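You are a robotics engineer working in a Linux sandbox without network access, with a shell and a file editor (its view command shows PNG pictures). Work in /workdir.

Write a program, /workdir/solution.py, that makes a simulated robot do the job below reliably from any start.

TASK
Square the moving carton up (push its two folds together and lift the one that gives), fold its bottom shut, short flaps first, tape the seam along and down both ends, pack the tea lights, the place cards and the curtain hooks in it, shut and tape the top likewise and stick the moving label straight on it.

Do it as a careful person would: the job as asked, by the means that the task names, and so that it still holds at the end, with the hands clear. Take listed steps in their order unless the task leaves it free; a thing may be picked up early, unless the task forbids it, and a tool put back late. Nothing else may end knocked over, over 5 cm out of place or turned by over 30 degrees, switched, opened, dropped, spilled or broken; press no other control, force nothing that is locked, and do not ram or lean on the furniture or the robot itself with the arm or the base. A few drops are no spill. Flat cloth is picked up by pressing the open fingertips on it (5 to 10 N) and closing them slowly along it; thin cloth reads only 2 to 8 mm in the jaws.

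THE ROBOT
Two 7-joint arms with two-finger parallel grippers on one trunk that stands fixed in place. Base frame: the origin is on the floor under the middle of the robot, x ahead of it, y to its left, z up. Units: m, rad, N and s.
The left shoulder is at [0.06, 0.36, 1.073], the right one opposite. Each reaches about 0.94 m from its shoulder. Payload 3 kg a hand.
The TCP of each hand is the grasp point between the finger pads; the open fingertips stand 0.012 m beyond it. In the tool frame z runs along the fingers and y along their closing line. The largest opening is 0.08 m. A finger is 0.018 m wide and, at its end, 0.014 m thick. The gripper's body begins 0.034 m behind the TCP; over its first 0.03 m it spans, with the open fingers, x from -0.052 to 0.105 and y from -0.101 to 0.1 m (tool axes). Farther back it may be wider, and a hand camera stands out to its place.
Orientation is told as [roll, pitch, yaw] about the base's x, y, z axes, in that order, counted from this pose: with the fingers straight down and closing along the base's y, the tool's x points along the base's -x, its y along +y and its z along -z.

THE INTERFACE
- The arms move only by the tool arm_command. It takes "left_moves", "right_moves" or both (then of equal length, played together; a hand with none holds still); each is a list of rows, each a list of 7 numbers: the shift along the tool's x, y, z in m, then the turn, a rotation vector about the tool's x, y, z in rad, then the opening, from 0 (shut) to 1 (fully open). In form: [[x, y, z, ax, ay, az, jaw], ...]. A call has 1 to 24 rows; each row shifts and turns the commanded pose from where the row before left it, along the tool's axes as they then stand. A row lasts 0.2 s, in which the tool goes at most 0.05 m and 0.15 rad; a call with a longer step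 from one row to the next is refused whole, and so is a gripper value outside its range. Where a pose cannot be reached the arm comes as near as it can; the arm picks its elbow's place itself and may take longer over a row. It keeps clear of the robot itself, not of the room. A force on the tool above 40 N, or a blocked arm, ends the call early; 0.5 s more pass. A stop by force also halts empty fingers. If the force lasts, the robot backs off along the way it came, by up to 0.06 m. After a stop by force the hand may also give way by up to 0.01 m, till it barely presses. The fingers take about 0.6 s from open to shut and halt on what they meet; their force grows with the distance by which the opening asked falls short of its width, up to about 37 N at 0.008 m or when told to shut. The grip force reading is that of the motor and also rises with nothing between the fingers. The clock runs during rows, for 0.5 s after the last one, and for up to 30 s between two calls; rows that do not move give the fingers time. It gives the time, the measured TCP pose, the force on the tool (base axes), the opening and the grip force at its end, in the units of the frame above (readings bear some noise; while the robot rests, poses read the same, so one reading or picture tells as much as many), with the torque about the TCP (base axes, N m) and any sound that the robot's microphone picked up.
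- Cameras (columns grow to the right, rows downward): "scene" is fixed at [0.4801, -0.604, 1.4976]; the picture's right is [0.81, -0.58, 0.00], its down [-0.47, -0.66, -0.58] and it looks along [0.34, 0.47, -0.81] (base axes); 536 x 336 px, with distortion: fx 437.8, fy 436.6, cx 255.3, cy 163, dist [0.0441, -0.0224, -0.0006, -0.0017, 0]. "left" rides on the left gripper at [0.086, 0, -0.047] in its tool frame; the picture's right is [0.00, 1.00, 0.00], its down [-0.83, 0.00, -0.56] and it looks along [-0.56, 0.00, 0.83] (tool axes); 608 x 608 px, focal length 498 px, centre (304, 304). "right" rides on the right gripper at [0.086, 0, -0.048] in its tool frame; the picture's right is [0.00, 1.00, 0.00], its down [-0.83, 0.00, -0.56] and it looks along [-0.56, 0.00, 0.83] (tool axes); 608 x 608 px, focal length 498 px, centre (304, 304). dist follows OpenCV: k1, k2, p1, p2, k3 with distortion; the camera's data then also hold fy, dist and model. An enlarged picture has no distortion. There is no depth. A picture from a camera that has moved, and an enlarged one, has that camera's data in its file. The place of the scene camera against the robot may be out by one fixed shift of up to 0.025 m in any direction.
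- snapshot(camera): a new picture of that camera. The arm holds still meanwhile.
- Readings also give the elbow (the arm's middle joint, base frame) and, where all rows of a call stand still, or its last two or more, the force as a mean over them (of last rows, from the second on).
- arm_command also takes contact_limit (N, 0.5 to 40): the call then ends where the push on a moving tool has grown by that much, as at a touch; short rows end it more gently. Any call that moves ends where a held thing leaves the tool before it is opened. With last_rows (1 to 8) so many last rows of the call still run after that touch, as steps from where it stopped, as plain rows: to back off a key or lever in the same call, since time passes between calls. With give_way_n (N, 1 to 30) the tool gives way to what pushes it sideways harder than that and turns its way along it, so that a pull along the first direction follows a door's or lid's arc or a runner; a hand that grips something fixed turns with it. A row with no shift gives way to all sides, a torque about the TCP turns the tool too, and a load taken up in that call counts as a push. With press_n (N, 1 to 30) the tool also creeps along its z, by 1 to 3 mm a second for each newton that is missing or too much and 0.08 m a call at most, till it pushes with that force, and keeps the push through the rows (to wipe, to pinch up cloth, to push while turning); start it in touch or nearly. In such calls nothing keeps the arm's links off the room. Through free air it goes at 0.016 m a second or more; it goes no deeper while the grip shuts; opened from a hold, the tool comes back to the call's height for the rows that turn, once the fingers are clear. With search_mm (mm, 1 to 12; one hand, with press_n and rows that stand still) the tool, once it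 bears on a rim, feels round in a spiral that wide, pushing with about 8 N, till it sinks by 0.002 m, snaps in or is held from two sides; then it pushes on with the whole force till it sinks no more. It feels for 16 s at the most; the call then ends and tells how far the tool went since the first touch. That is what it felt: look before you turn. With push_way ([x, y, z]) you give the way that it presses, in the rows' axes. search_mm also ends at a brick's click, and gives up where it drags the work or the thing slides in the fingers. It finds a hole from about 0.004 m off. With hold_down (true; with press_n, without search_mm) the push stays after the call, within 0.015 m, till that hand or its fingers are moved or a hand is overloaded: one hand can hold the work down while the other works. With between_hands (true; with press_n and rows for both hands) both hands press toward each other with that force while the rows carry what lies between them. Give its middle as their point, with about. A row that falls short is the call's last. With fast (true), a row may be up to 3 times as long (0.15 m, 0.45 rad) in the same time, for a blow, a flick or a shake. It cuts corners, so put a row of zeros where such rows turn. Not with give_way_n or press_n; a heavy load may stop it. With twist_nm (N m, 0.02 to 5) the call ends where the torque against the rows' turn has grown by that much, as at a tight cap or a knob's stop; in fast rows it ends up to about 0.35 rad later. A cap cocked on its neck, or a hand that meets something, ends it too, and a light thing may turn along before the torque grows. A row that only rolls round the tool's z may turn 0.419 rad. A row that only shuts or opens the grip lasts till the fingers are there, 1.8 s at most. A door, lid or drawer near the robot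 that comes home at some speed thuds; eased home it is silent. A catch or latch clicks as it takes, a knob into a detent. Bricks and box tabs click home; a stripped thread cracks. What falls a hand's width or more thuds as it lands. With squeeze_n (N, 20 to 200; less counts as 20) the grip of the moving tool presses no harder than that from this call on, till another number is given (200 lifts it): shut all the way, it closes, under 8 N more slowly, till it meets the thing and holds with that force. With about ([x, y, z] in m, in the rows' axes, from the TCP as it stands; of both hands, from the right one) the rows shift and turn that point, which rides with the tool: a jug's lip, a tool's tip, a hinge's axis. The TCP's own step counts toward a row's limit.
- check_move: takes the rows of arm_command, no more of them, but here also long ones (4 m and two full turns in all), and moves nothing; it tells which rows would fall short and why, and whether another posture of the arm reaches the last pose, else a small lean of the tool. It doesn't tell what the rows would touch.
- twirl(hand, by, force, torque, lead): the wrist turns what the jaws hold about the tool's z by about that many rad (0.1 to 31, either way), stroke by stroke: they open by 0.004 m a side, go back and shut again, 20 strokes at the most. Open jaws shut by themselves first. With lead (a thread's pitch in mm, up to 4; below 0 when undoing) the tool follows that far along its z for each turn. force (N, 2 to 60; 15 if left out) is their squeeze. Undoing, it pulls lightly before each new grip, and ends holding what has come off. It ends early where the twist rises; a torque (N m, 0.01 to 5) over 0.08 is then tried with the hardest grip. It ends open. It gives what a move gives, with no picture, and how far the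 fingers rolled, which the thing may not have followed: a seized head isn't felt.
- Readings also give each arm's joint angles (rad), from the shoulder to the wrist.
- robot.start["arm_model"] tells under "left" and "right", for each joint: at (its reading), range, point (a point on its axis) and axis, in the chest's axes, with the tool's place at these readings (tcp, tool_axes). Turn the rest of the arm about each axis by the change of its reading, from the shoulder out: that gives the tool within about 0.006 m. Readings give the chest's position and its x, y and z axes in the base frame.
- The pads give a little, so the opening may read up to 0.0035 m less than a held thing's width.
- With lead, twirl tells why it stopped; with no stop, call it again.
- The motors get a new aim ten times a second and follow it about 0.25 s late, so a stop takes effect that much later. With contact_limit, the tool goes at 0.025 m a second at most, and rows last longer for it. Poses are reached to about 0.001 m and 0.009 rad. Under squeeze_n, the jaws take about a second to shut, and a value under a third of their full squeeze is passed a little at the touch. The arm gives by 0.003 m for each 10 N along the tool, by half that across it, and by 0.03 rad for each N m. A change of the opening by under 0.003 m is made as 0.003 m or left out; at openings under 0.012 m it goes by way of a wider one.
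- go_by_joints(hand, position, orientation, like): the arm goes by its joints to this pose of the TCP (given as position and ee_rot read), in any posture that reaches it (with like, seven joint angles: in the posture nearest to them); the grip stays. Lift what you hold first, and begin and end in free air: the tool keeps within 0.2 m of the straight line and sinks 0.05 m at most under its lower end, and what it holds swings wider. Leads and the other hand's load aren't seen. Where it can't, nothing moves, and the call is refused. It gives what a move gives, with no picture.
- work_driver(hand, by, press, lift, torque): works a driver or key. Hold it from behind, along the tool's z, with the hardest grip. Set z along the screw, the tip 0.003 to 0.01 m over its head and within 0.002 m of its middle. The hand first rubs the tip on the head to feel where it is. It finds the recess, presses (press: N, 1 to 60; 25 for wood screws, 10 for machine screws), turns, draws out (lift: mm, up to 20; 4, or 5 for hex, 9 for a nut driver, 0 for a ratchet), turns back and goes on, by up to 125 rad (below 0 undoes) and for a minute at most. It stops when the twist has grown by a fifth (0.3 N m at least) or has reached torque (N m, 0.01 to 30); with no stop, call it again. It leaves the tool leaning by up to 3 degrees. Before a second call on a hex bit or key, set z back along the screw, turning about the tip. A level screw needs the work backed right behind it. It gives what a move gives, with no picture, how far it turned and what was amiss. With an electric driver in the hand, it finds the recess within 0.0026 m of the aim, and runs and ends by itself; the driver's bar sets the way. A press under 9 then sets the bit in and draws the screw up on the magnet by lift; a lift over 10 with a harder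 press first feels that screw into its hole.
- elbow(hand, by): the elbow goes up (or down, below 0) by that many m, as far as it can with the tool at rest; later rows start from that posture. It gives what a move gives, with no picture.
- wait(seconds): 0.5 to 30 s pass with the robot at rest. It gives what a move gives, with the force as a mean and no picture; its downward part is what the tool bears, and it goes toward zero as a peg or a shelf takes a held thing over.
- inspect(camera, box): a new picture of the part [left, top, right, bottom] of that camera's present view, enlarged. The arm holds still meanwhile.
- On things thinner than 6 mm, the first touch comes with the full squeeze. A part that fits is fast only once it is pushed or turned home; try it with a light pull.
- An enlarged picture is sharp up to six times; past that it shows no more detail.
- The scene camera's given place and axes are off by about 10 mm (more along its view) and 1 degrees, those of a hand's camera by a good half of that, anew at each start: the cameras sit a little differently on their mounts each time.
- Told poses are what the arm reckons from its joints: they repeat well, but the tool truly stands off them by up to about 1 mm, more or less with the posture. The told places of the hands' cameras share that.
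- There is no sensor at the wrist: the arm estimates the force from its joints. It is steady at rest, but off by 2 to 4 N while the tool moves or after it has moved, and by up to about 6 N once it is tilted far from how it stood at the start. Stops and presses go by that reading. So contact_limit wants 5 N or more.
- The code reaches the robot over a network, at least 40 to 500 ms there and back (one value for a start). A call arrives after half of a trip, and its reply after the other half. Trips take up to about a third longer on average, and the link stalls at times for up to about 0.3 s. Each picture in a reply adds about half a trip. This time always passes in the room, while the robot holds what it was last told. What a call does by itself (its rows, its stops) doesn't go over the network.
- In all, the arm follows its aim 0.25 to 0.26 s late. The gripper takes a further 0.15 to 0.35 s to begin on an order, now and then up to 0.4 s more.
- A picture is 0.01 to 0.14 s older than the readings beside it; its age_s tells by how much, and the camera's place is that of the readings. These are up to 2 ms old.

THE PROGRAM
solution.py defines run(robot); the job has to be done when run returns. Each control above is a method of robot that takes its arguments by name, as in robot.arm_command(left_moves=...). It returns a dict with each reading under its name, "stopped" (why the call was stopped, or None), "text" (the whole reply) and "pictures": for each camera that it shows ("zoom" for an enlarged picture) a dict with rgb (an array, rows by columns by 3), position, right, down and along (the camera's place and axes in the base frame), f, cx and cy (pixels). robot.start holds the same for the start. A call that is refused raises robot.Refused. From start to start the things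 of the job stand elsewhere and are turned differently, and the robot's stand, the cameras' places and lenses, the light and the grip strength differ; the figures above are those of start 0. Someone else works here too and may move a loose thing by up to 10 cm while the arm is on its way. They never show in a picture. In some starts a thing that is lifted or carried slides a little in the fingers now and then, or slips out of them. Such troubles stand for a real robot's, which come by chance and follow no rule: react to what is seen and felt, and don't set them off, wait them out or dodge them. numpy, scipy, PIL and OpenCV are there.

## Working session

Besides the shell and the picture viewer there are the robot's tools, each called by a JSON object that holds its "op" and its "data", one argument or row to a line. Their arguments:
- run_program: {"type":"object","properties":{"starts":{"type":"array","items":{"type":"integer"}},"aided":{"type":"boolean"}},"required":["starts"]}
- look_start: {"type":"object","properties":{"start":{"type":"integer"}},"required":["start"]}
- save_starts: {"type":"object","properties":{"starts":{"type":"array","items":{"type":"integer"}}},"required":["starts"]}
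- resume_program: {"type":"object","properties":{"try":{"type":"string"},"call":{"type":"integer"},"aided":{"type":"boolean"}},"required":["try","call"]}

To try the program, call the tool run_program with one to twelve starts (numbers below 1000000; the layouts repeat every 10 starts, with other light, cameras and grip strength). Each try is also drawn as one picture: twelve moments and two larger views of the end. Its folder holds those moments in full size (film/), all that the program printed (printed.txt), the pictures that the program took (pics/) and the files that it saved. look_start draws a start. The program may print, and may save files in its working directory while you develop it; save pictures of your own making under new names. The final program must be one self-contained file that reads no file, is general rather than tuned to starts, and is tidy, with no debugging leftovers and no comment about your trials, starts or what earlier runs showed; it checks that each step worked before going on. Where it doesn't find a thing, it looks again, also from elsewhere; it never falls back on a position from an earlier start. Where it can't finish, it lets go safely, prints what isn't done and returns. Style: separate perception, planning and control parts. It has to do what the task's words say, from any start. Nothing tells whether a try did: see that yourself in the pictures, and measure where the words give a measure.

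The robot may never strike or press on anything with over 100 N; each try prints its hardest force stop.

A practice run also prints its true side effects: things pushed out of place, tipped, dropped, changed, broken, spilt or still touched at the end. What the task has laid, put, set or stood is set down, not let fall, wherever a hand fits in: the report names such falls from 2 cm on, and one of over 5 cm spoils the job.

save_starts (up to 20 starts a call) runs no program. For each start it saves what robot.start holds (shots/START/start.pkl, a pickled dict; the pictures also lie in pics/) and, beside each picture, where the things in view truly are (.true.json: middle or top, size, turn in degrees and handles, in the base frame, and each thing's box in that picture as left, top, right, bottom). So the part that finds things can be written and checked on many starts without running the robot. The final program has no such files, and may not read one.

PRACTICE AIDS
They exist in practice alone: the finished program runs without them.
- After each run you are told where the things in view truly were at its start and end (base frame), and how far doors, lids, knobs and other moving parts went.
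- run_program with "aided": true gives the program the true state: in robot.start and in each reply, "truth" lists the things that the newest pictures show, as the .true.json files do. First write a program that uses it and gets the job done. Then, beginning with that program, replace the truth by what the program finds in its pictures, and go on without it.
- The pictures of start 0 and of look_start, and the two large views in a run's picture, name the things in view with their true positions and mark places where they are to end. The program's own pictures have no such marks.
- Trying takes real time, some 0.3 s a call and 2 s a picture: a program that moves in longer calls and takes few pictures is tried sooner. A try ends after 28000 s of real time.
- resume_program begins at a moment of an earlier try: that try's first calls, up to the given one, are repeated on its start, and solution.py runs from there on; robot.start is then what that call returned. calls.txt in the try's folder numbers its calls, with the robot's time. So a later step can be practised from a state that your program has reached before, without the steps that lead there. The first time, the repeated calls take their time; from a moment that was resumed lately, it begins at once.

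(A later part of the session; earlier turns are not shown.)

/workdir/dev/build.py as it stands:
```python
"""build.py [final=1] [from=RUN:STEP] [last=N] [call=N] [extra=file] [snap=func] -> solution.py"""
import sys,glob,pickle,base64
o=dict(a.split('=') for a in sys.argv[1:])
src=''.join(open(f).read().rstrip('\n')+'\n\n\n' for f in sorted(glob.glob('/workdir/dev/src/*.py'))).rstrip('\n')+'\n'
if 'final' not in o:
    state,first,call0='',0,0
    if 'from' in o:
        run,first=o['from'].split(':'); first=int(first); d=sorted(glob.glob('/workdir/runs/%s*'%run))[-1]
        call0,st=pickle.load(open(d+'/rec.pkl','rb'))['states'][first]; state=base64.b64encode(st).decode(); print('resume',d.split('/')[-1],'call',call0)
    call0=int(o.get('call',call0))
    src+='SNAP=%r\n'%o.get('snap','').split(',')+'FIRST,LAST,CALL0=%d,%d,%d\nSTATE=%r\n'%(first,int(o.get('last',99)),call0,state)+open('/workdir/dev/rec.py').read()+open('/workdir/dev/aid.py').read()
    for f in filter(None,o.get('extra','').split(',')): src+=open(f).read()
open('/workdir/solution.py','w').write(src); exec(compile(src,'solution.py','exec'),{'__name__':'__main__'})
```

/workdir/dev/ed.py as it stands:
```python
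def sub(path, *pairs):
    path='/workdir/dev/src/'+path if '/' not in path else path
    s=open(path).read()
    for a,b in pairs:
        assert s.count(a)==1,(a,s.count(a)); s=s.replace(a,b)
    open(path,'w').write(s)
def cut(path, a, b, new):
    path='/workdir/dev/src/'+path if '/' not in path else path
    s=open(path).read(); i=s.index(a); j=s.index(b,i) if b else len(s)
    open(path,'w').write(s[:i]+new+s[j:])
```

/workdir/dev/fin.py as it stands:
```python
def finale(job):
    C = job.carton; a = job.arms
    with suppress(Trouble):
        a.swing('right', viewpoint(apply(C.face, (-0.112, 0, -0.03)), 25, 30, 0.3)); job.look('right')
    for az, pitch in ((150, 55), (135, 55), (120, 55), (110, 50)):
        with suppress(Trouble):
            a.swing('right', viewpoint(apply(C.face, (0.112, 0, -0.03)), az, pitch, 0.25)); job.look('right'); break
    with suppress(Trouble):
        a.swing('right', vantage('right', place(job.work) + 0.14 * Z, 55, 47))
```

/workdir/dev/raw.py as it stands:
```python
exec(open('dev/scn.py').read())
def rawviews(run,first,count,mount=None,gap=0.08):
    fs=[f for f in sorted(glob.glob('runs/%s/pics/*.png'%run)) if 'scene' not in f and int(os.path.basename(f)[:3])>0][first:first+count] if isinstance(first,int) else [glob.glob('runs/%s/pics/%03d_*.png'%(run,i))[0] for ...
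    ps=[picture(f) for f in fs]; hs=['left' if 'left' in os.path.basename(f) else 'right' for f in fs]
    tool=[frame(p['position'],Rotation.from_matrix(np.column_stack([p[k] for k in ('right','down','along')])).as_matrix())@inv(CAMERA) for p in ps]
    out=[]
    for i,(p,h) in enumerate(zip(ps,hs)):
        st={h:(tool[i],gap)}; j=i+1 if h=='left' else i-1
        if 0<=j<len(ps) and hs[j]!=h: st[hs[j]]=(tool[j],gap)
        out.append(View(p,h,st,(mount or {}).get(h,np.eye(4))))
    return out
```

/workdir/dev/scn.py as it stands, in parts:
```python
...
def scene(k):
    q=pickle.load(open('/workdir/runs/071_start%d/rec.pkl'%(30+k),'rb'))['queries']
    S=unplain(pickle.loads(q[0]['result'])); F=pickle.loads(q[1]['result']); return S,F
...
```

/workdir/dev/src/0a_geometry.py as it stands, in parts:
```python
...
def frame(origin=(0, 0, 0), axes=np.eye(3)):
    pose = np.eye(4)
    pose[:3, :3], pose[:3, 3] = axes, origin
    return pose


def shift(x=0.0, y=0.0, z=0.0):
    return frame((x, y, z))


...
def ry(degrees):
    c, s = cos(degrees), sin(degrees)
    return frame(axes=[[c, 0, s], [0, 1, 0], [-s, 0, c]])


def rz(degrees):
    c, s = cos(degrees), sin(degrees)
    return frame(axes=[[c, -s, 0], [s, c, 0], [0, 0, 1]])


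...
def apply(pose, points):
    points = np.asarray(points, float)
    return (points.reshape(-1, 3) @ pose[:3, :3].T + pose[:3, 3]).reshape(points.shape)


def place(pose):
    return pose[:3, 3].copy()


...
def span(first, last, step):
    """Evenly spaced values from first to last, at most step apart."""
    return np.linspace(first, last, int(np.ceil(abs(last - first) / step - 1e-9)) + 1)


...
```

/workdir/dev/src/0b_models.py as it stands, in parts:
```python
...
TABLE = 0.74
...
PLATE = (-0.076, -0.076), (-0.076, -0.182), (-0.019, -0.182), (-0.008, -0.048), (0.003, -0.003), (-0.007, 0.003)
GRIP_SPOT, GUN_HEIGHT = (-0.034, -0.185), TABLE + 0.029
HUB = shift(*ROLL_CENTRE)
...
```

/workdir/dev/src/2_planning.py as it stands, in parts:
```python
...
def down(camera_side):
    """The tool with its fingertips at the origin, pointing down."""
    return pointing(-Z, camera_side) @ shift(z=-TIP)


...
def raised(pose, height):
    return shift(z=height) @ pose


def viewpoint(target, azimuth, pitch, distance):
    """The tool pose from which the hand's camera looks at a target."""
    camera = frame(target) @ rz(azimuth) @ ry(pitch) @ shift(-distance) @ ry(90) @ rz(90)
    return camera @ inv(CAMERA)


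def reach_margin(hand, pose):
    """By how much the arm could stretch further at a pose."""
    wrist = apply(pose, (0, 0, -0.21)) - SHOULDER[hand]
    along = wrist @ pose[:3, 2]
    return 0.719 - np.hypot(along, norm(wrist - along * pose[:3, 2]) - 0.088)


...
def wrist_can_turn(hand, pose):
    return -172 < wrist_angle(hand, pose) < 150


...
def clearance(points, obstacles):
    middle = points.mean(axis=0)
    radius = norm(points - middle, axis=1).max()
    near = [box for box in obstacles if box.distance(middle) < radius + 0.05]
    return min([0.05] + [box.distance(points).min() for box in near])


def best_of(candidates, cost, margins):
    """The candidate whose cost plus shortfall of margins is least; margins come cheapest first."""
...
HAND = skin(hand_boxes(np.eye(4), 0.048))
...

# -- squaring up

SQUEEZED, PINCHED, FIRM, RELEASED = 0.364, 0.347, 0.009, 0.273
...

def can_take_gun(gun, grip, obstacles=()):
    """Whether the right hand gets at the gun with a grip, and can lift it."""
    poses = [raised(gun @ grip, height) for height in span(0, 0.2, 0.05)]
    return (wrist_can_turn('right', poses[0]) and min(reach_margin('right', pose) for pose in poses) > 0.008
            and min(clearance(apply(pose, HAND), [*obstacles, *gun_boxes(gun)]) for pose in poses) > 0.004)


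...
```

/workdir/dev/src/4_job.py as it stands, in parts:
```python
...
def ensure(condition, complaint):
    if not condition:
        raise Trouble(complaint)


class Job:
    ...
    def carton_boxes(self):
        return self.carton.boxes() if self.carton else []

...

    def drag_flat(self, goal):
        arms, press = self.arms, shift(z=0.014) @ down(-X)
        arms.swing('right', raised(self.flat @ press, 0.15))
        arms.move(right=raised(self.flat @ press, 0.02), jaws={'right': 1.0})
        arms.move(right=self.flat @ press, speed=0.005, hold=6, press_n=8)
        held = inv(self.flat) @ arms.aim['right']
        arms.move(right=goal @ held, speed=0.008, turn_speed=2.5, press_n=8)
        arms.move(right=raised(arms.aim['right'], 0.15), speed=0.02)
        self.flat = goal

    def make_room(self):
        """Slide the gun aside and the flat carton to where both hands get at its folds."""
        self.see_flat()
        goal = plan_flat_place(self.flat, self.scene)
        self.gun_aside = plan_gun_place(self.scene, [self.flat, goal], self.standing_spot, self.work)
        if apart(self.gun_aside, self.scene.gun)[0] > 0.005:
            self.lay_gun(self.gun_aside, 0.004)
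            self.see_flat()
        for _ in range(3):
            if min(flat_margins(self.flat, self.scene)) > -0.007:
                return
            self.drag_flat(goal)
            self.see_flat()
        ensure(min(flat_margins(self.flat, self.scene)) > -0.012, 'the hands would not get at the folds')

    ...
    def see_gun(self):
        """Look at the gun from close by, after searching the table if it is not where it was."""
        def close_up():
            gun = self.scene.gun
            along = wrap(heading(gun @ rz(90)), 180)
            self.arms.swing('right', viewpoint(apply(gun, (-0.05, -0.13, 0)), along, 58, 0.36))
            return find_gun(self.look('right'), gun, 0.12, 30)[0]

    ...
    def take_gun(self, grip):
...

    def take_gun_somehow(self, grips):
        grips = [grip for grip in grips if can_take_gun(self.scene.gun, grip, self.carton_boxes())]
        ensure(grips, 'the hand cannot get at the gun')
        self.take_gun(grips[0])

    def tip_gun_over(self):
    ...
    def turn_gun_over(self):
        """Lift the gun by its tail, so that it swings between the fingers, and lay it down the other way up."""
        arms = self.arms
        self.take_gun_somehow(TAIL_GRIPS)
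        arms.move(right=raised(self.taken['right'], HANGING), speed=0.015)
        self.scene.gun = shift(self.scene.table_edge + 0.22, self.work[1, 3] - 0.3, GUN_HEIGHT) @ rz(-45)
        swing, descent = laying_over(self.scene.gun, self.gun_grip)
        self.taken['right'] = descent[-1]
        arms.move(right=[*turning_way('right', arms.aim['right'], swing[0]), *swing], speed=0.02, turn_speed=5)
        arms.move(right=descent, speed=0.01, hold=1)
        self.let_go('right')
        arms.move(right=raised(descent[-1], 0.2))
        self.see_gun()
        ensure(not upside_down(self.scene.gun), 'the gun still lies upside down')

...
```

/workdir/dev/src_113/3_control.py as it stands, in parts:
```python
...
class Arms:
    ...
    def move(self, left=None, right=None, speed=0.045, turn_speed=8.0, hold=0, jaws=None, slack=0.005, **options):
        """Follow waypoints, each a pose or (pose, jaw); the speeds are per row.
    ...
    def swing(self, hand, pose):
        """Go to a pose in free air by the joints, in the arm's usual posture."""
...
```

View /workdir/runs/117_start109/film.png

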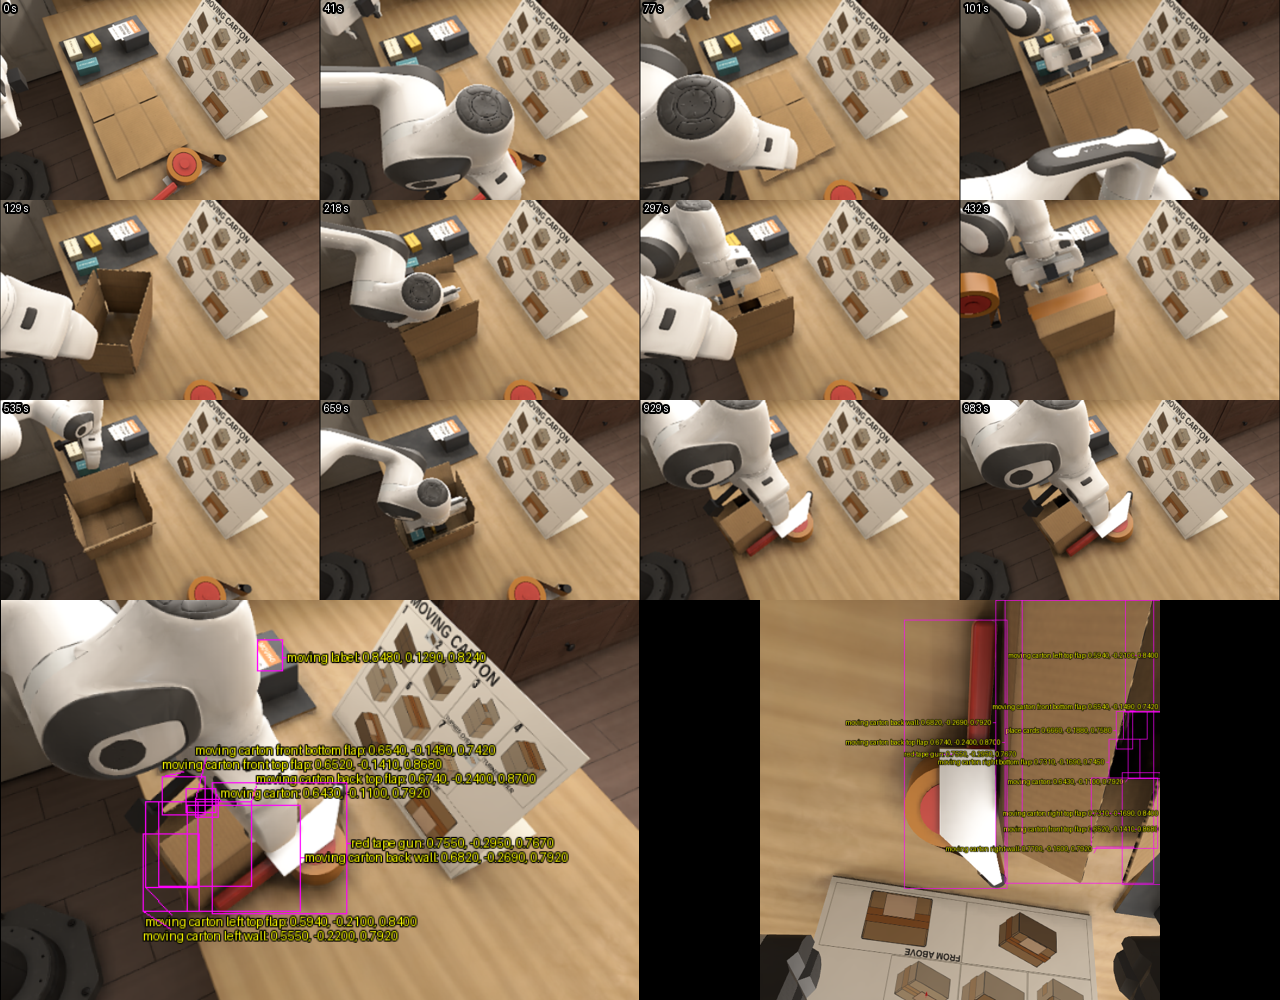

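```bash
cd /workdir; cp solution.py dev/final_117.py; rm -rf dev/src_117; cp -r dev/src dev/src_117; grep -n -i "stop\|left the" runs/117_start109/calls.txt | cut -c1-300; sed -n '335,365p' runs/117_start109/calls.txt | cut -c1-200; grep -n -i "stop\|left the" runs/117_start108/calls.txt | cut -c1-300; cat dev/mk.py
```

```text
335 881.9 s arm_command
336 884.8 s go_by_joints
337 884.8 s snapshot
338 886.5 s go_by_joints
339 886.6 s snapshot
340 888.8 s go_by_joints
341 888.8 s snapshot
342 890.9 s go_by_joints
343 891.0 s snapshot
344 899.8 s go_by_joints
345 899.8 s snapshot
346 901.4 s arm_command
347 902.2 s go_by_joints
348 902.2 s snapshot
349 904.2 s arm_command
350 905.4 s arm_command
351 906.9 s arm_command
352 908.1 s arm_command
353 908.8 s arm_command
354 909.6 s arm_command
355 912.5 s go_by_joints
356 913.4 s go_by_joints
357 913.4 s snapshot
358 913.5 s snapshot
359 916.9 s arm_command
360 919.3 s go_by_joints
361 919.3 s snapshot
362 920.9 s arm_command
363 921.7 s go_by_joints
364 921.7 s snapshot
365 923.3 s arm_command
"""mk.py RUN NAME CALL STEP [python that changes st] -> runs/NAME/rec.pkl with a state for a final-build run"""
exec(open('dev/raw.py').read())
def plain(x):
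    if isinstance(x, (Box, Carton, Scene)): return (type(x).__name__, {k: plain(v) for k, v in x.__dict__.items()})
    if isinstance(x, dict): return {k: plain(v) for k, v in x.items()}
    return x
run,name,call,step=sys.argv[1:5]; mount,S,F=find_all(rawviews(run,0,12)); W=plan_work_place(S); P=plan_standing_spot(W,S); G=plan_flat_place(F,S); A=plan_gun_place(S,[F,G],P,W)
st=dict(mount=mount,scene=S,flat=G,carton=Carton(W@shift(z=STANDING),upper=(86,86,51,51)),work=W,standing_spot=P,packed={},gun_home=S.gun,gun_aside=A,gun_grip=GUN_GRIP,taken={}); S.gun=A
if len(sys.argv)>5: exec(sys.argv[5])
st=dict(plain(st),posture={'left':[0.079,0.079,0.051,1.941,-0.005,1.121,0.131],'right':[0.269,-0.19,0.115,2.417,0.028,0.913,0.365]},aim={h:np.eye(4) for h in HANDS},jaw={h:0.8 for h in HANDS},truth={})
os.makedirs('runs/'+name,exist_ok=True); pickle.dump(dict(states={int(step):(int(call),pickle.dumps(st))}),open('runs/%s/rec.pkl'%name,'wb'))
```

```bash
cd /workdir; export OMP_NUM_THREADS=1 OPENBLAS_NUM_THREADS=1
cat > /tmp/e.py <<'EOF'
exec(open('dev/ed.py').read())
sub('2_planning.py', ('def can_take_gun(', '''def plan_gun_drag(gun, goal, obstacles):
    """The fingertips on top of the gun's roll, and the shift that brings the gun's middle toward a place."""
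    way = (place(goal) - apply(gun, GUN_MIDDLE)) * (1, 1, 0)
    change = frame(way * min(1, 0.15 / norm(way)))

    def press(choice):
        return shift(*place(gun @ HUB)[:2], GUN_HEIGHT + 0.034) @ rz(choice[0]) @ ry(choice[1]) @ down(X)

    def margins(choice):
        poses = [raised(pose, height) for pose in (press(choice), change @ press(choice)) for height in (0, 0.07, 0.15)]
        yield from (0 if wrist_can_turn('right', pose) else -1 for pose in poses)
        yield from (reach_margin('right', pose) - 0.015 for pose in poses)
        yield from (clearance(apply(pose, HAND), obstacles) - 0.015 for pose in poses)

    choices = itertools.product(span(-180, 170, 10), span(-20, 20, 10))
    return press(best_of(choices, lambda choice: 1e-4 * abs(choice[1]) + 1e-6 * abs(choice[0]), margins)), change


def can_take_gun('''))
sub('0b_models.py', ('GRIP_SPOT, GUN_HEIGHT = (-0.034, -0.185), TABLE + 0.029', 'GRIP_SPOT, GUN_MIDDLE, GUN_HEIGHT = (-0.034, -0.185), (-0.05, -0.13, 0), TABLE + 0.029'))
cut('4_job.py', '    def drag_flat(', '    def make_room(', '')
sub('4_job.py', ('''    # -- squaring up
''', '''    def drag(self, press, change, jaw, force):
        """Press the right hand's fingertips on a thing and slide it over the table."""
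        arms = self.arms
        arms.swing('right', raised(press, 0.15))
        arms.move(right=raised(press, 0.02), jaws={'right': jaw})
        arms.move(right=press, speed=0.005, hold=6, press_n=force)
        arms.move(right=change @ arms.aim['right'], speed=0.008, turn_speed=2.5, press_n=force)
        arms.move(right=raised(arms.aim['right'], 0.15), speed=0.02)

    # -- squaring up
'''),
('''            self.drag_flat(goal)
''', '''            self.drag(self.flat @ shift(z=0.014) @ down(-X), goal @ inv(self.flat), 1.0, 8)
            self.flat = goal
'''),
("viewpoint(apply(gun, (-0.05, -0.13, 0)), along", "viewpoint(apply(gun, GUN_MIDDLE), along"),
('''        grips = [grip for grip in grips if can_take_gun(self.scene.gun, grip, self.carton_boxes())]
        ensure(grips, 'the hand cannot get at the gun')
        self.take_gun(grips[0])
''', '''        """Take the gun with the first of some grips that has room; if none has, drag the gun into the open first."""
        def usable():
            return [grip for grip in grips if can_take_gun(self.scene.gun, grip, self.carton_boxes())]

        if not usable():
            press, change = plan_gun_drag(self.scene.gun, self.open_spot(), self.carton_boxes())
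            self.drag(press, change, 0.5, 15)
            self.scene.gun = change @ self.scene.gun
            self.see_gun()
        ensure(usable(), 'the hand cannot get at the gun')
        self.take_gun(usable()[0])
'''),
('''    def take_gun_somehow(''', '''    def open_spot(self):
        return shift(self.scene.table_edge + 0.22, self.work[1, 3] - 0.3, GUN_HEIGHT)

    def take_gun_somehow('''),
("shift(self.scene.table_edge + 0.22, self.work[1, 3] - 0.3, GUN_HEIGHT) @ rz(-45)", "self.open_spot() @ rz(-45)"))
EOF
python3 /tmp/e.py; sed -n '312,335p' runs/117_start109/calls.txt | cut -c1-200 | paste -sd' '; cat dev/rec.py | head -80
```

```text
312 841.0 s arm_command 313 844.9 s arm_command 314 848.0 s go_by_joints 315 850.6 s go_by_joints 316 850.7 s snapshot 317 850.7 s snapshot 318 854.4 s arm_command 319 857.3 s go_by_joints 320 857.3 s snapshot 321 859.6 s arm_command 322 862.2 s arm_command 323 864.3 s arm_command 324 865.7 s arm_command 325 867.8 s arm_command 326 870.2 s arm_command 327 871.8 s arm_command 328 872.9 s arm_command 329 873.7 s arm_command 330 874.4 s arm_command 331 877.6 s go_by_joints 332 878.5 s go_by_joints 333 878.5 s snapshot 334 878.6 s snapshot 335 881.9 s arm_command
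import pickle
np.set_printoptions(precision=3, suppress=True, linewidth=170)
class Recorder:
    """dev only: logs pictures' places and the truth"""
    def __init__(s, robot):
        s._r = robot; s.start = robot.start; s.Refused = robot.Refused; s.truth = {}; s.log = []; s.calls = 0; s.tag = ''; s.fresh = {}
        s.note(robot.start); s.last = robot.start
    def note(s, r):
        for t in r.get('truth') or []:
            s.truth[t['name'].replace('moving carton ', '')] = t; s.fresh[t['name'].replace('moving carton ', '')] = s.calls
    def __getattr__(s, name):
        f = getattr(s._r, name)
        def call(**kw):
            r = f(**kw); s.calls += 1; s.note(r)
            if 'left_position' in r: s.last = r
            if name == 'snapshot':
                p = r['pictures'][kw['camera']]
                s.log.append(dict(call=s.calls, tag=s.tag, camera=kw['camera'], position=np.array(p['position']), truth=r.get('truth'), reply={k: v for k, v in s.last.items() if k not in ('pictures', 'truth', 'text', 'arm_model')}))
            return r
        return call
    def save(s, **more):
        pickle.dump(dict(log=s.log, **more), open('rec.pkl', 'wb'))
```

```bash
cd /workdir; export OMP_NUM_THREADS=1 OPENBLAS_NUM_THREADS=1
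python3 dev/mk.py 117_start109 f109 330 19 "st['carton']=Carton(shift(0.6625,-0.19,TABLE+CLOSED)@rz(16),upper=(88,88,51,49),lower=(90,90,90,90)); S.packs={}; print(W,A)"
python3 dev/build.py from=f109:19 extra=dev/gunlog.py,dev/fin.py snap=drag; cat dev/aid.py | head -90
```

```text
[[ 0.999  0.044  0.     0.66 ]
 [-0.044  0.999  0.    -0.22 ]
 [ 0.     0.     1.     0.74 ]
 [ 0.     0.     0.     1.   ]] [[ 0.219  0.976  0.     0.92 ]
 [-0.976  0.219  0.    -0.606]
 [ 0.     0.     1.     0.769]
 [ 0.     0.     0.     1.   ]]
resume f109 call 330
import base64, traceback, builtins, sys, time
LOG = []
def print(*a, **k): LOG.append(' '.join(map(str, a)))
REC = None
def short(M): return '(%.3f %.3f %.3f|%.0f)' % (*place(M), heading(M))
def tpose(t, d=0): return frame(t['centre']) @ rz(t['yaw'] + d)
def near_yaw(M, guess): return M if guess is None or M[:3, 0] @ guess[:3, 0] > 0 else M @ rz(180)
def err(a, b, per=360): return '(%.0f %.0f %.1f)' % (*((place(a) - place(b))[:2] * 1000), wrap(heading(a) - heading(b), per))
def true_flat():
    F = tpose(REC.truth['moving carton'], 90) @ shift(0, -0.08); F[2, 3] = TABLE; return F
def true_gun():
    t = REC.truth['red tape gun']
    return frame(t['handles'][0]) @ rz(t['yaw'] - 90) @ shift(0.034, 0.2366)
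def true_carton(guess):
    T = REC.truth; t = T['moving carton']; z = t['centre'][2]; bottom_up = z > 0.84
    recent = max(('left wall', 'right wall', 'back wall'), key=lambda k: REC.fresh.get(k, -1))
    th = T[recent]['now'] if recent != 'back wall' else 180 - T[recent]['now']
    if bottom_up:
        F = rz(t['yaw'] + 180); c = np.array(t['centre']) - WIDTH / 2 * apply(F, (cos(th), sin(th), 0))
    else:
        F = rz(wrap(t['yaw'], 180)); c = np.array(t['centre']) - WIDTH / 2 * apply(F, (cos(180 - th), sin(180 - th), 0)); th = 180 - th
    c[2] = TABLE + (STANDING if bottom_up else CLOSED)
    C = Carton(near_yaw(frame(c) @ F, guess.pose), th, guess.upper, guess.lower); up = {}
    for k, f in T.items():
        if k.endswith('bottom flap' if bottom_up else 'top flap') and REC.fresh[k] >= REC.calls - 2:
            up[min(FLAPS, key=lambda i: norm(place(C.wall(i)[0])[:2] - f['pivot'][:2]))] = f['now']
    return C.folded(up), up
def plain(x):
    if isinstance(x, (Box, Carton, Scene)): return (type(x).__name__, {k: plain(v) for k, v in x.__dict__.items()})
    if isinstance(x, dict): return {k: plain(v) for k, v in x.items()}
    return x
def unplain(x):
    if isinstance(x, tuple) and len(x) == 2 and isinstance(x[0], str): return globals()[x[0]](**{k: unplain(v) for k, v in x[1].items()})
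    if isinstance(x, dict): return {k: unplain(v) for k, v in x.items()}
    return x
def told(kind, views, guess, result, **more):
    REC.queries.append(dict(kind=kind, views=[v.index for v in views], guess=pickle.dumps(plain(guess)), result=pickle.dumps(plain(result)), **more))
SHARE = [0]; DEPTH = [0]
_require = require
def require(views, name, shape, others, least):
    SHARE[0] = support(views, shape, others); _require(views, name, shape, others, least)
def pics(views): return 'p' + ','.join(str(v.index) for v in views)
def truth_of(name):
    key = {'flat carton': 'moving carton', 'tape gun': 'red tape gun', 'label': 'moving label'}.get(name, name)
    if key not in REC.truth or REC.fresh[key] < REC.calls - 2: return None
    return true_flat() if name == 'flat carton' else true_gun() if name == 'tape gun' else tpose(REC.truth[key], 90 * (name == 'label'))
_find = find
def find(views, name, guess, reach, turn, *a, **k):
    if DEPTH[0]: return _find(views, name, guess, reach, turn, *a, **k)
    T = truth_of(name); R = None
    try:
        R = _find(views, name, guess, reach, turn, *a, **k); return R
    except NotSeen:
        if name in LENIENT and reach < 0.02: return guess
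        raise
    finally:
        told('find', views, guess, T, name=name, found=R, reach=reach, turn=turn, scale=views[0].rgb.shape[0] / 608)
        print('  %s %s r%.2f s%.2f' % (name, pics(views), reach, SHARE[0]), 'NOTSEEN' if R is None else 'moved ' + err(R, guess, 180), '' if T is None else 'err ' + err(guess if R is None else R, T, 180))
_find_all = find_all
def find_all(views):
    DEPTH[0] += 1
    try: m, S, F = _find_all(views)
    finally: DEPTH[0] -= 1
    told('scene', views, None, S)
    if 'moving label' in REC.truth: print('  scene', 'edge %.3f' % S.table_edge, 'flat', err(F, true_flat()), 'gun', err(S.gun, true_gun()), 'label', err(S.label, tpose(REC.truth['moving label'], 90)), *(err(b.pose, tpose(REC.truth[n]), 180) for n, b in S.packs.items()))
    return m, S, F
_find_carton = find_carton
def find_carton(views, guess):
    C = None
    try: C = _find_carton(views, guess); return C
    finally:
        line = '  carton %s s%.2f ' % (pics(views), SHARE[0]) + ('NOTSEEN' if C is None else '%s moved %s c%.0f %s' % (short(C.pose), err(C.pose, guess.pose), C.corner, np.round(C.upper).astype(int)))
        T, seen = true_carton(guess) if 'moving carton' in REC.truth else (None, {}); told('carton', views, guess, T, seen=seen, found=plain(C))
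        if T is not None:
            c = C or guess; line += ' err %s c%+.0f %s tilt %s' % (err(c.pose, T.pose), c.corner - T.corner, [int(c.upper[i] - seen[i]) if i in seen else '' for i in FLAPS], REC.truth['moving carton']['tilt'])
        print(line)
_find_held_gun = find_held_gun
def find_held_gun(views, hand, grip):
    G = None; T = None; guess = hand @ inv(grip)
    try: G = _find_held_gun(views, hand, grip); return G
    finally:
        f = lambda G: 'NOTSEEN' if G is None else '%s %.1f' % (np.round(place(inv(guess) @ G) * 1000, 1), np.degrees(turn_between(guess, G))[0])
        if 'red tape gun' in REC.truth:
            t = REC.truth['red tape gun']; mk = lambda p: guess @ shift(-0.034, -0.185 + p[1], p[2]) @ rx(p[0] * 1000) @ shift(0.034, 0.185)
            T = mk(least_squares(lambda p: np.r_[apply(mk(p), (-0.034, -0.2366, 0)) - t['handles'][0], apply(mk(p), (-0.0512, -0.1431, 0)) - t['centre']], np.zeros(3)).x)
        told('held', views, guess, T, found=G); print('  held gun %s s%.2f' % (pics(views), SHARE[0]), f(G), '' if T is None else 'true ' + f(T))
_look = Job.look
def look(self, *hands, **k):
    views = _look(self, *hands, **k)
    for i, v in enumerate(views): v.index = len(REC.log) - len(views) + i
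```

{"op": "resume_program", "data": {
  "try": "117_start109",
  "call": 330,
  "aided": true
}}

```text
start 109: the program ran to its end; ended at 1659 s after 388 calls; force stops 0; side effects: none; picture: runs/118_start109/film.png
truly, at the start (base frame, m): moving carton middle [0.725, -0.131, 0.742], turned -89.0 degrees; tea lights middle [0.657, 0.054, 0.77], turned -5.0 degrees; moving carton inside top [0.68, -0.131, 0.823], turned -89.0 degrees; place cards middle [0.631, 0.172, 0.764], turned -91.0 degrees; curtain hooks middle [0.716, 0.172, 0.766], turned -82.0 degrees; moving label middle [0.848, 0.129, 0.824], turned -87.0 degrees; moving carton back bottom flap middle [0.637, -0.292, 0.751], turned to 0.0 degrees (shut 90.0, open 0.0); moving carton right bottom flap middle [0.641, -0.322, 0.745], turned to -0.0 degrees (shut 90.0, open 0.0); black felt board middle [0.768, 0.135, 0.744], turned -87.0 degrees; moving carton front bottom flap middle [0.633, -0.132, 0.742], turned to 0.0 degrees (shut 90.0, open 0.0); moving carton left bottom flap middle [0.637, -0.102, 0.748], turned to 0.0 degrees (shut 90.0, open 0.0); moving carton back wall middle [0.728, -0.29, 0.751], turned to 178.0 degrees (shut 90.0, open 0.0); moving carton right wall middle [0.728, -0.321, 0.745], turned to 2.0 degrees (shut 90.0, open 0.0)
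truly, at the end (base frame, m): moving carton middle [0.633, -0.109, 0.792], turned 18.0 degrees; moving label middle [0.848, 0.129, 0.824], turned -87.0 degrees; red tape gun middle [0.827, -0.58, 0.769], turned 15.0 degrees; moving carton front top flap middle [0.646, -0.148, 0.843], turned to 90.3 degrees (shut 90.0, open 0.0); moving carton left top flap middle [0.589, -0.212, 0.839], turned to 90.0 degrees (shut 90.0, open 0.0); moving carton back top flap middle [0.666, -0.228, 0.843], turned to 90.2 degrees (shut 90.0, open 0.0); moving carton right top flap middle [0.723, -0.164, 0.839], turned to 90.0 degrees (shut 90.0, open 0.0); moving carton left wall middle [0.55, -0.223, 0.792], turned to 92.1 degrees (shut 90.0, open 0.0); moving carton right wall middle [0.763, -0.153, 0.792], turned to 92.1 degrees (shut 90.0, open 0.0); moving carton back wall middle [0.679, -0.266, 0.792], turned to 87.9 degrees (shut 90.0, open 0.0); moving carton back bottom flap middle [0.666, -0.228, 0.742], turned to 90.0 degrees (shut 90.0, open 0.0); black felt board middle [0.768, 0.135, 0.744], turned -87.0 degrees
truly, parts that move: moving carton back bottom flap turns from 90 (shut) to 0 (open) degrees: 0 at the start, -6 to 90.3 on the way, 90 at the end; moving carton right bottom flap turns from 90 (shut) to 0 (open) degrees: -0 at the start, -0 to 97.1 on the way, 89.7 at the end; moving carton front bottom flap turns from 90 (shut) to 0 (open) degrees: 0 at the start, -0.3 to 90.3 on the way, 90 at the end; moving carton left bottom flap turns from 90 (shut) to 0 (open) degrees: 0 at the start, 0 to 97.1 on the way, 89.7 at the end; moving carton back wall turns from 90 (shut) to 0 (open) degrees: 178 at the start, 45 to 178 on the way, 87.9 at the end; moving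 carton right wall turns from 90 (shut) to 0 (open) degrees: 2 at the start, 2 to 135 on the way, 92.1 at the end; moving carton back top flap turns from 90 (shut) to 0 (open) degrees: 0 at the start, -59.9 to 90.3 on the way, 90.2 at the end; moving carton left wall turns from 90 (shut) to 0 (open) degrees: 2 at the start, 2 to 135 on the way, 92.1 at the end
FAILED | Could not tape the top: the gun hangs askew in the jaws | Could not tape the top: the gun hangs askew in the jaws | Could not tape the top: the gun hangs askew in the jaws | Could not tape the top: the gun hangs askew in the jaws | Could not tape the top: the gun hangs askew in the jaws
```

```bash
cd /workdir; cut -c1-210 runs/118_start109/log.txt | head -95
```

```text
== 19 tape the top (call 330, 874 s)
  tape gun p0 r0.12 s0.04 NOTSEEN err (-95 -292 -0.3)
  tape gun p1,2,3 r0.40 s0.34 NOTSEEN 
  tape gun p1,2,3 r0.40 s0.71 moved (32 185 -77.1) 
  tape gun p1,2,3 r0.40 s0.26 NOTSEEN 
  tape gun p1,2,3 r0.40 s0.34 NOTSEEN 
  tape gun p4 r0.12 s0.66 moved (-0 -0 0.7) err (-106 -16 0.6)
  tape gun p5 r0.12 s0.59 moved (0 0 0.2) err (-106 -16 0.8)
   #347 drag:1726  | p7 c[ 0.643 -0.11   0.792] y16 t90 w[92, 92] 
   #349 drag:1727  r F[-2  0 15] e[0 0 0] | p8 c[ 0.643 -0.11   0.792] y16 t90 w[92, 92] 
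   #351 drag:1728  r F[-1  3 18] e[0 0 0] | p9 c[ 0.643 -0.11   0.792] y16 t90 w[92, 92] 
   #353 drag:1729  | p10 c[ 0.643 -0.11   0.792] y16 t90 w[92, 92] 
  tape gun p10 r0.12 s0.61 moved (-2 5 -1.7) err (-107 -15 0.2)
   #359 take:1705  gap 0.0221 
   #364 turn_gun_over:1928  r F[ 0  0 -6] e[ 0  0 -1] 
  tape gun p11 r0.12 s0.59 moved (4 4 1.0) err (-119 -33 1.0)
   #374 take:1705  gap 0.0221 
  tape gun p12 r0.12 s0.71 moved (-1 -1 0.2) err (-118 33 -0.1)
   #386 take:1705  gap 0.0221 
   #388 tape:2029  r F[ 2 -1 -6] e[ 0  0 -1] 
   #390 tape:2030  r F[ -2   0 -10] e[-7 -2 -2] 
   #391 check_gun_grip:1963  r F[-1  0 -7] e[-7 -2 -1] 
  held gun p13 s0.67 [ -0.   -2.6 -18.2] -6.1 true [  0.   -1.6 -19.6] -6.0
  carton p14 s0.68 (0.662 -0.189 0.793|16) moved (-0 1 -0.4) c87 [88 88 57 49] err (-0 0 -0.4) c-1 [0, 0, 5, 0] tilt 90
   #396 start_tape:1994  r F[-2 -1 -7] e[-7 -2 -1] 
   #397 start_tape:1997  l F[-2  4 14] e[0 0 7] r F[-2 -1 -7] e[-7 -2 -1] 
   #398 start_tape:1998  l F[-1  3 13] e[0 0 7] r F[-3 -2 -8] e[-3 -1 -1] 
   #399 draw_gun:1987  l F[-2  3 14] e[0 0 7] r F[  3   0 -10] e[-1 -2 -2] rip
     roller est (120 -1 -48) slant 82.7 gap 0.0221 21N true (124 -49) slant 81.8 y -0 1 q4 1.02 off -3.1 M -0.36 cx 0.643 F[  3   0 -10] rip
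   #401 draw_gun:1987  l F[-1  1 14] e[ 0 -1  7] r F[ 3  0 -8] e[-1 -1 -2] 
     roller est (59 4 -31) slant 101.1 gap 0.0300 21N true (124 -49) slant 81.1 y -0 1 q4 1.02 off -4.1 M -1.06 cx 0.643 F[ 3  0 -8] 
   #403 draw_gun:1987  l F[-1  1 14] e[ 0 -1  7] r F[ 4  2 -5] e[-2 -2 -2] rip
     roller est (51 4 9) slant 94.3 gap 0.0310 21N true (125 -1) slant 72.0 y -1 0 q4 1.28 off -3.9 M -0.94 cx 0.642 F[ 4  2 -5] rip, rip
   #405 draw_gun:1987  l F[ 0  1 13] e[ 0 -1  7] r F[ 0 -1  0] e[-5 -2 -5] rip
     roller est (34 -1 6) slant 73.0 gap 0.0278 21N true (88 13) slant 57.3 y -2 3 q4 1.70 off -2.9 M -0.25 cx 0.642 F[ 0 -1  0] rip, rip
   #407 start_tape:2005  r F[-3 -1  2] e[-4 -2 -4] 
  carton p19 s0.58 (0.663 -0.190 0.793|16) moved (1 -1 -0.1) c87 [90 90 90 90] err (1 -0 -0.5) c-1 [0, 0, 0, 0] tilt 90
   #410 finish_tape:2011  r F[-2  0  2] e[-4 -2 -4] 
   #411 finish_tape:2012  l F[-6  5 20] e[ 1  1 13] r F[-1  0  1] e[-5 -2 -4] 
   #412 draw_gun:1987  l F[-6  4 20] e[ 1  0 13] r F[-1  0 -1] e[-5 -2 -5] rip
     roller est (-10 -1 7) slant 72.6 gap 0.0276 21N true (41 12) slant 57.8 y -1 3 q4 1.87 off -3.3 M -0.58 cx 0.643 F[-1  0 -1] rip
   #414 draw_gun:1987  l F[-6  4 20] e[ 1  0 13] r F[0 0 6] e[-4 -2 -6] rip
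     roller est (-52 -1 6) slant 72.0 gap 0.0276 21N true (-0 12) slant 56.9 y -1 4 q4 2.03 off -4.0 M -0.82 cx 0.643 F[0 0 6] rip, rip, rip
   #416 draw_gun:1987  l F[-6  4 20] e[ 1  0 13] r F[-1 -1 -2] e[ -4  -2 -10] rip
     roller est (-106 -2 2) slant 63.6 gap 0.0269 21N true (-60 12) slant 50.3 y -2 3 q4 2.30 off -2.4 M -0.15 cx 0.643 F[-1 -1 -2] rip, rip, rip
   #419 draw_gun:1987  l F[-3  3 20] e[ 1  0 13] r F[ 0 -2  0] e[ -2  -2 -16] rip
     roller est (-130 -1 -14) slant 30.7 gap 0.0259 21N true (-99 14) slant 18.9 y -2 2 q4 2.63 off -3.2 M -0.85 cx 0.643 F[ 0 -2  0] rip, rip
   !! #420 the gun hangs askew in the jaws ['finish_tape:2014', 'tape:2037'] [ 0.5  0.8  0.2  1.6  0.2  0.4 -0.8] [-0.7  0.1  0.4  2.6  1.2  1.6 -0.7]
Could not tape the top: the gun hangs askew in the jaws
   #421 lift_gun:1974  l F[-3  3 20] e[ 1  0 13] r F[-1 -3 -8] e[ -6  -1 -16] 
   #422 recover:1632  r F[-2 -1 -7] e[ -5  -3 -16] 
   #423 recover:1635  r F[-2 -1 -6] e[ -5  -3 -16] 
   #424 recover:1636  r F[-1 -1 -7] e[ -5  -3 -16] 
   #425 recover:1640  r F[ 0 -1 -8] e[ -5  -3 -16] 
   #426 recover:1640  r F[-1 -1 -8] e[ -5  -3 -16] 
   #427 withdraw_gun:1979  r F[-1  0 -9] e[ -5  -3 -13] snap
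  carton p24,25 s0.51 (0.660 -0.190 0.793|16) moved (-3 0 0.3) c88 [88 88 84 72] err (-2 -0 -0.2) c-0 [-2, '', -6, -18] tilt 90
  tape gun p26 r0.12 s0.71 moved (11 1 0.6) err (-118 35 0.4)
   #443 take:1705  gap 0.0221 
   #444 take_gun:1888  r F[ 0  0 -7] e[ 0  0 -1] 
   #445 tape:2029  r F[ 0  0 -6] e[0 0 0] 
   #447 tape:2030  r F[-1 -2 -6] e[-4 -2 -1] 
   #448 check_gun_grip:1963  r F[-1 -1 -7] e[-4 -3  0] 
  held gun p27 s0.68 [ -0.   -3.5 -19.8] -6.3 true [ -0.   -2.  -22.4] -6.6
  carton p28 s0.51 (0.662 -0.189 0.793|16) moved (2 1 -0.3) c87 [88 88 89 73] err (-0 1 -0.5) c-1 [-2, -2, -1, -16] tilt 90
   #453 start_tape:1994  r F[-2  0 -8] e[-4 -3  0] 
   #454 start_tape:1997  l F[-3  4 13] e[0 0 7] r F[-2 -1 -8] e[-4 -3  0] 
   #455 start_tape:1998  l F[-3  3 13] e[0 0 7] 
   #456 draw_gun:1987  l F[-3  3 14] e[0 0 7] r F[ 4  2 -8] e[0 0 0] rip
     roller est (120 -1 -46) slant 83.2 gap 0.0221 21N true (125 -48) slant 82.1 y -0 -0 q4 1.01 off -2.6 M -0.34 cx 0.642 F[ 4  2 -8] rip
   #458 draw_gun:1987  l F[-3  2 14] e[0 0 7] r F[ 3  1 -8] e[1 0 0] 
     roller est (61 5 -29) slant 101.0 gap 0.0295 21N true (123 -48) slant 81.6 y -1 1 q4 1.01 off -3.5 M -1.08 cx 0.641 F[ 3  1 -8] 
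   #460 draw_gun:1987  l F[-3  2 13] e[0 0 7] r F[ 3  0 -6] e[-1 -1  1] rip
     roller est (53 4 11) slant 94.4 gap 0.0305 21N true (125 0) slant 72.8 y -1 0 q4 1.26 off -3.2 M -0.89 cx 0.641 F[ 3  0 -6] rip, rip
   #462 draw_gun:1987  l F[-2  2 13] e[0 0 7] r F[-1  0 -3] e[-3 -2 -3] rip
     roller est (33 -2 8) slant 74.0 gap 0.0276 21N true (85 12) slant 58.6 y -2 2 q4 1.69 off -1.9 M -0.12 cx 0.641 F[-1  0 -3] rip, rip
   #464 start_tape:2005  r F[-2 -2  0] e[-3 -1 -2] 
  carton p33 s0.50 (0.661 -0.188 0.793|16) moved (-1 0 0.4) c87 [90 90 90 90] err (-0 1 -0.1) c-1 [0, 0, 0, 0] tilt 90
   #467 finish_tape:2011  r F[-2  0  0] e[-3 -2 -2] 
   #468 finish_tape:2012  l F[-6  2 23] e[ 1  0 13] r F[ 0  0 -1] e[-3 -1 -2] 
   #469 draw_gun:1987  l F[-6  2 23] e[ 1  0 13] r F[ 1 -2  3] e[-3 -2 -2] rip
     roller est (-10 -2 9) slant 73.2 gap 0.0271 21N true (39 13) slant 59.1 y -2 2 q4 1.87 off -2.7 M -0.47 cx 0.641 F[ 1 -2  3] rip, rip
   #471 draw_gun:1987  l F[-6  2 23] e[ 1  0 13] rip
     roller est (-54 -1 9) slant 73.2 gap 0.0271 21N true (-6 12) slant 59.5 y -2 2 q4 2.02 off -2.7 M -0.55 cx 0.641 F[-1 -1  2] rip, rip
   #473 draw_gun:1987  l F[-5  2 22] e[ 1  0 13] r F[-1  0 -3] e[-3 -2 -7] rip
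     roller est (-106 -2 5) slant 64.2 gap 0.0264 21N true (-63 13) slant 51.7 y -1 2 q4 2.30 off -1.8 M -0.16 cx 0.641 F[-1  0 -3] rip, rip, rip
   #476 draw_gun:1987  l F[-5  1 22] e[ 1  0 13] r F[ 0 -1  0] e[ -1  -1 -10] rip
     roller est (-131 -1 -10) slant 31.5 gap 0.0254 21N true (-103 13) slant 21.4 y -2 2 q4 2.63 off -2.4 M -0.86 cx 0.641 F[ 0 -1  0] rip, rip
   !! #477 the gun hangs askew in the jaws ['finish_tape:2014', 'tape:2037'] [ 0.5  0.8  0.2  1.6  0.2  0.4 -0.8] [-0.7  0.1  0.4  2.6  1.2  1.6 -0.6]
Could not tape the top: the gun hangs askew in the jaws
   #478 lift_gun:1974  l F[-6  2 23] e[ 1  0 13] r F[-2 -2 -8] e[ -3  -2 -10] 
   #479 recover:1632  l F[ 3 -4  6] e[2 0 3] r F[-1 -1 -8] e[ -3  -2 -11] 
   #480 recover:1635  l F[ 2 -4  7] e[2 0 3] r F[-2 -1 -8] e[ -3  -2 -10] 
   #481 recover:1636  r F[-3  0 -8] e[ -3  -2 -10] 
   #482 recover:1640  r F[-2 -1 -8] e[ -3  -2 -10] 
```

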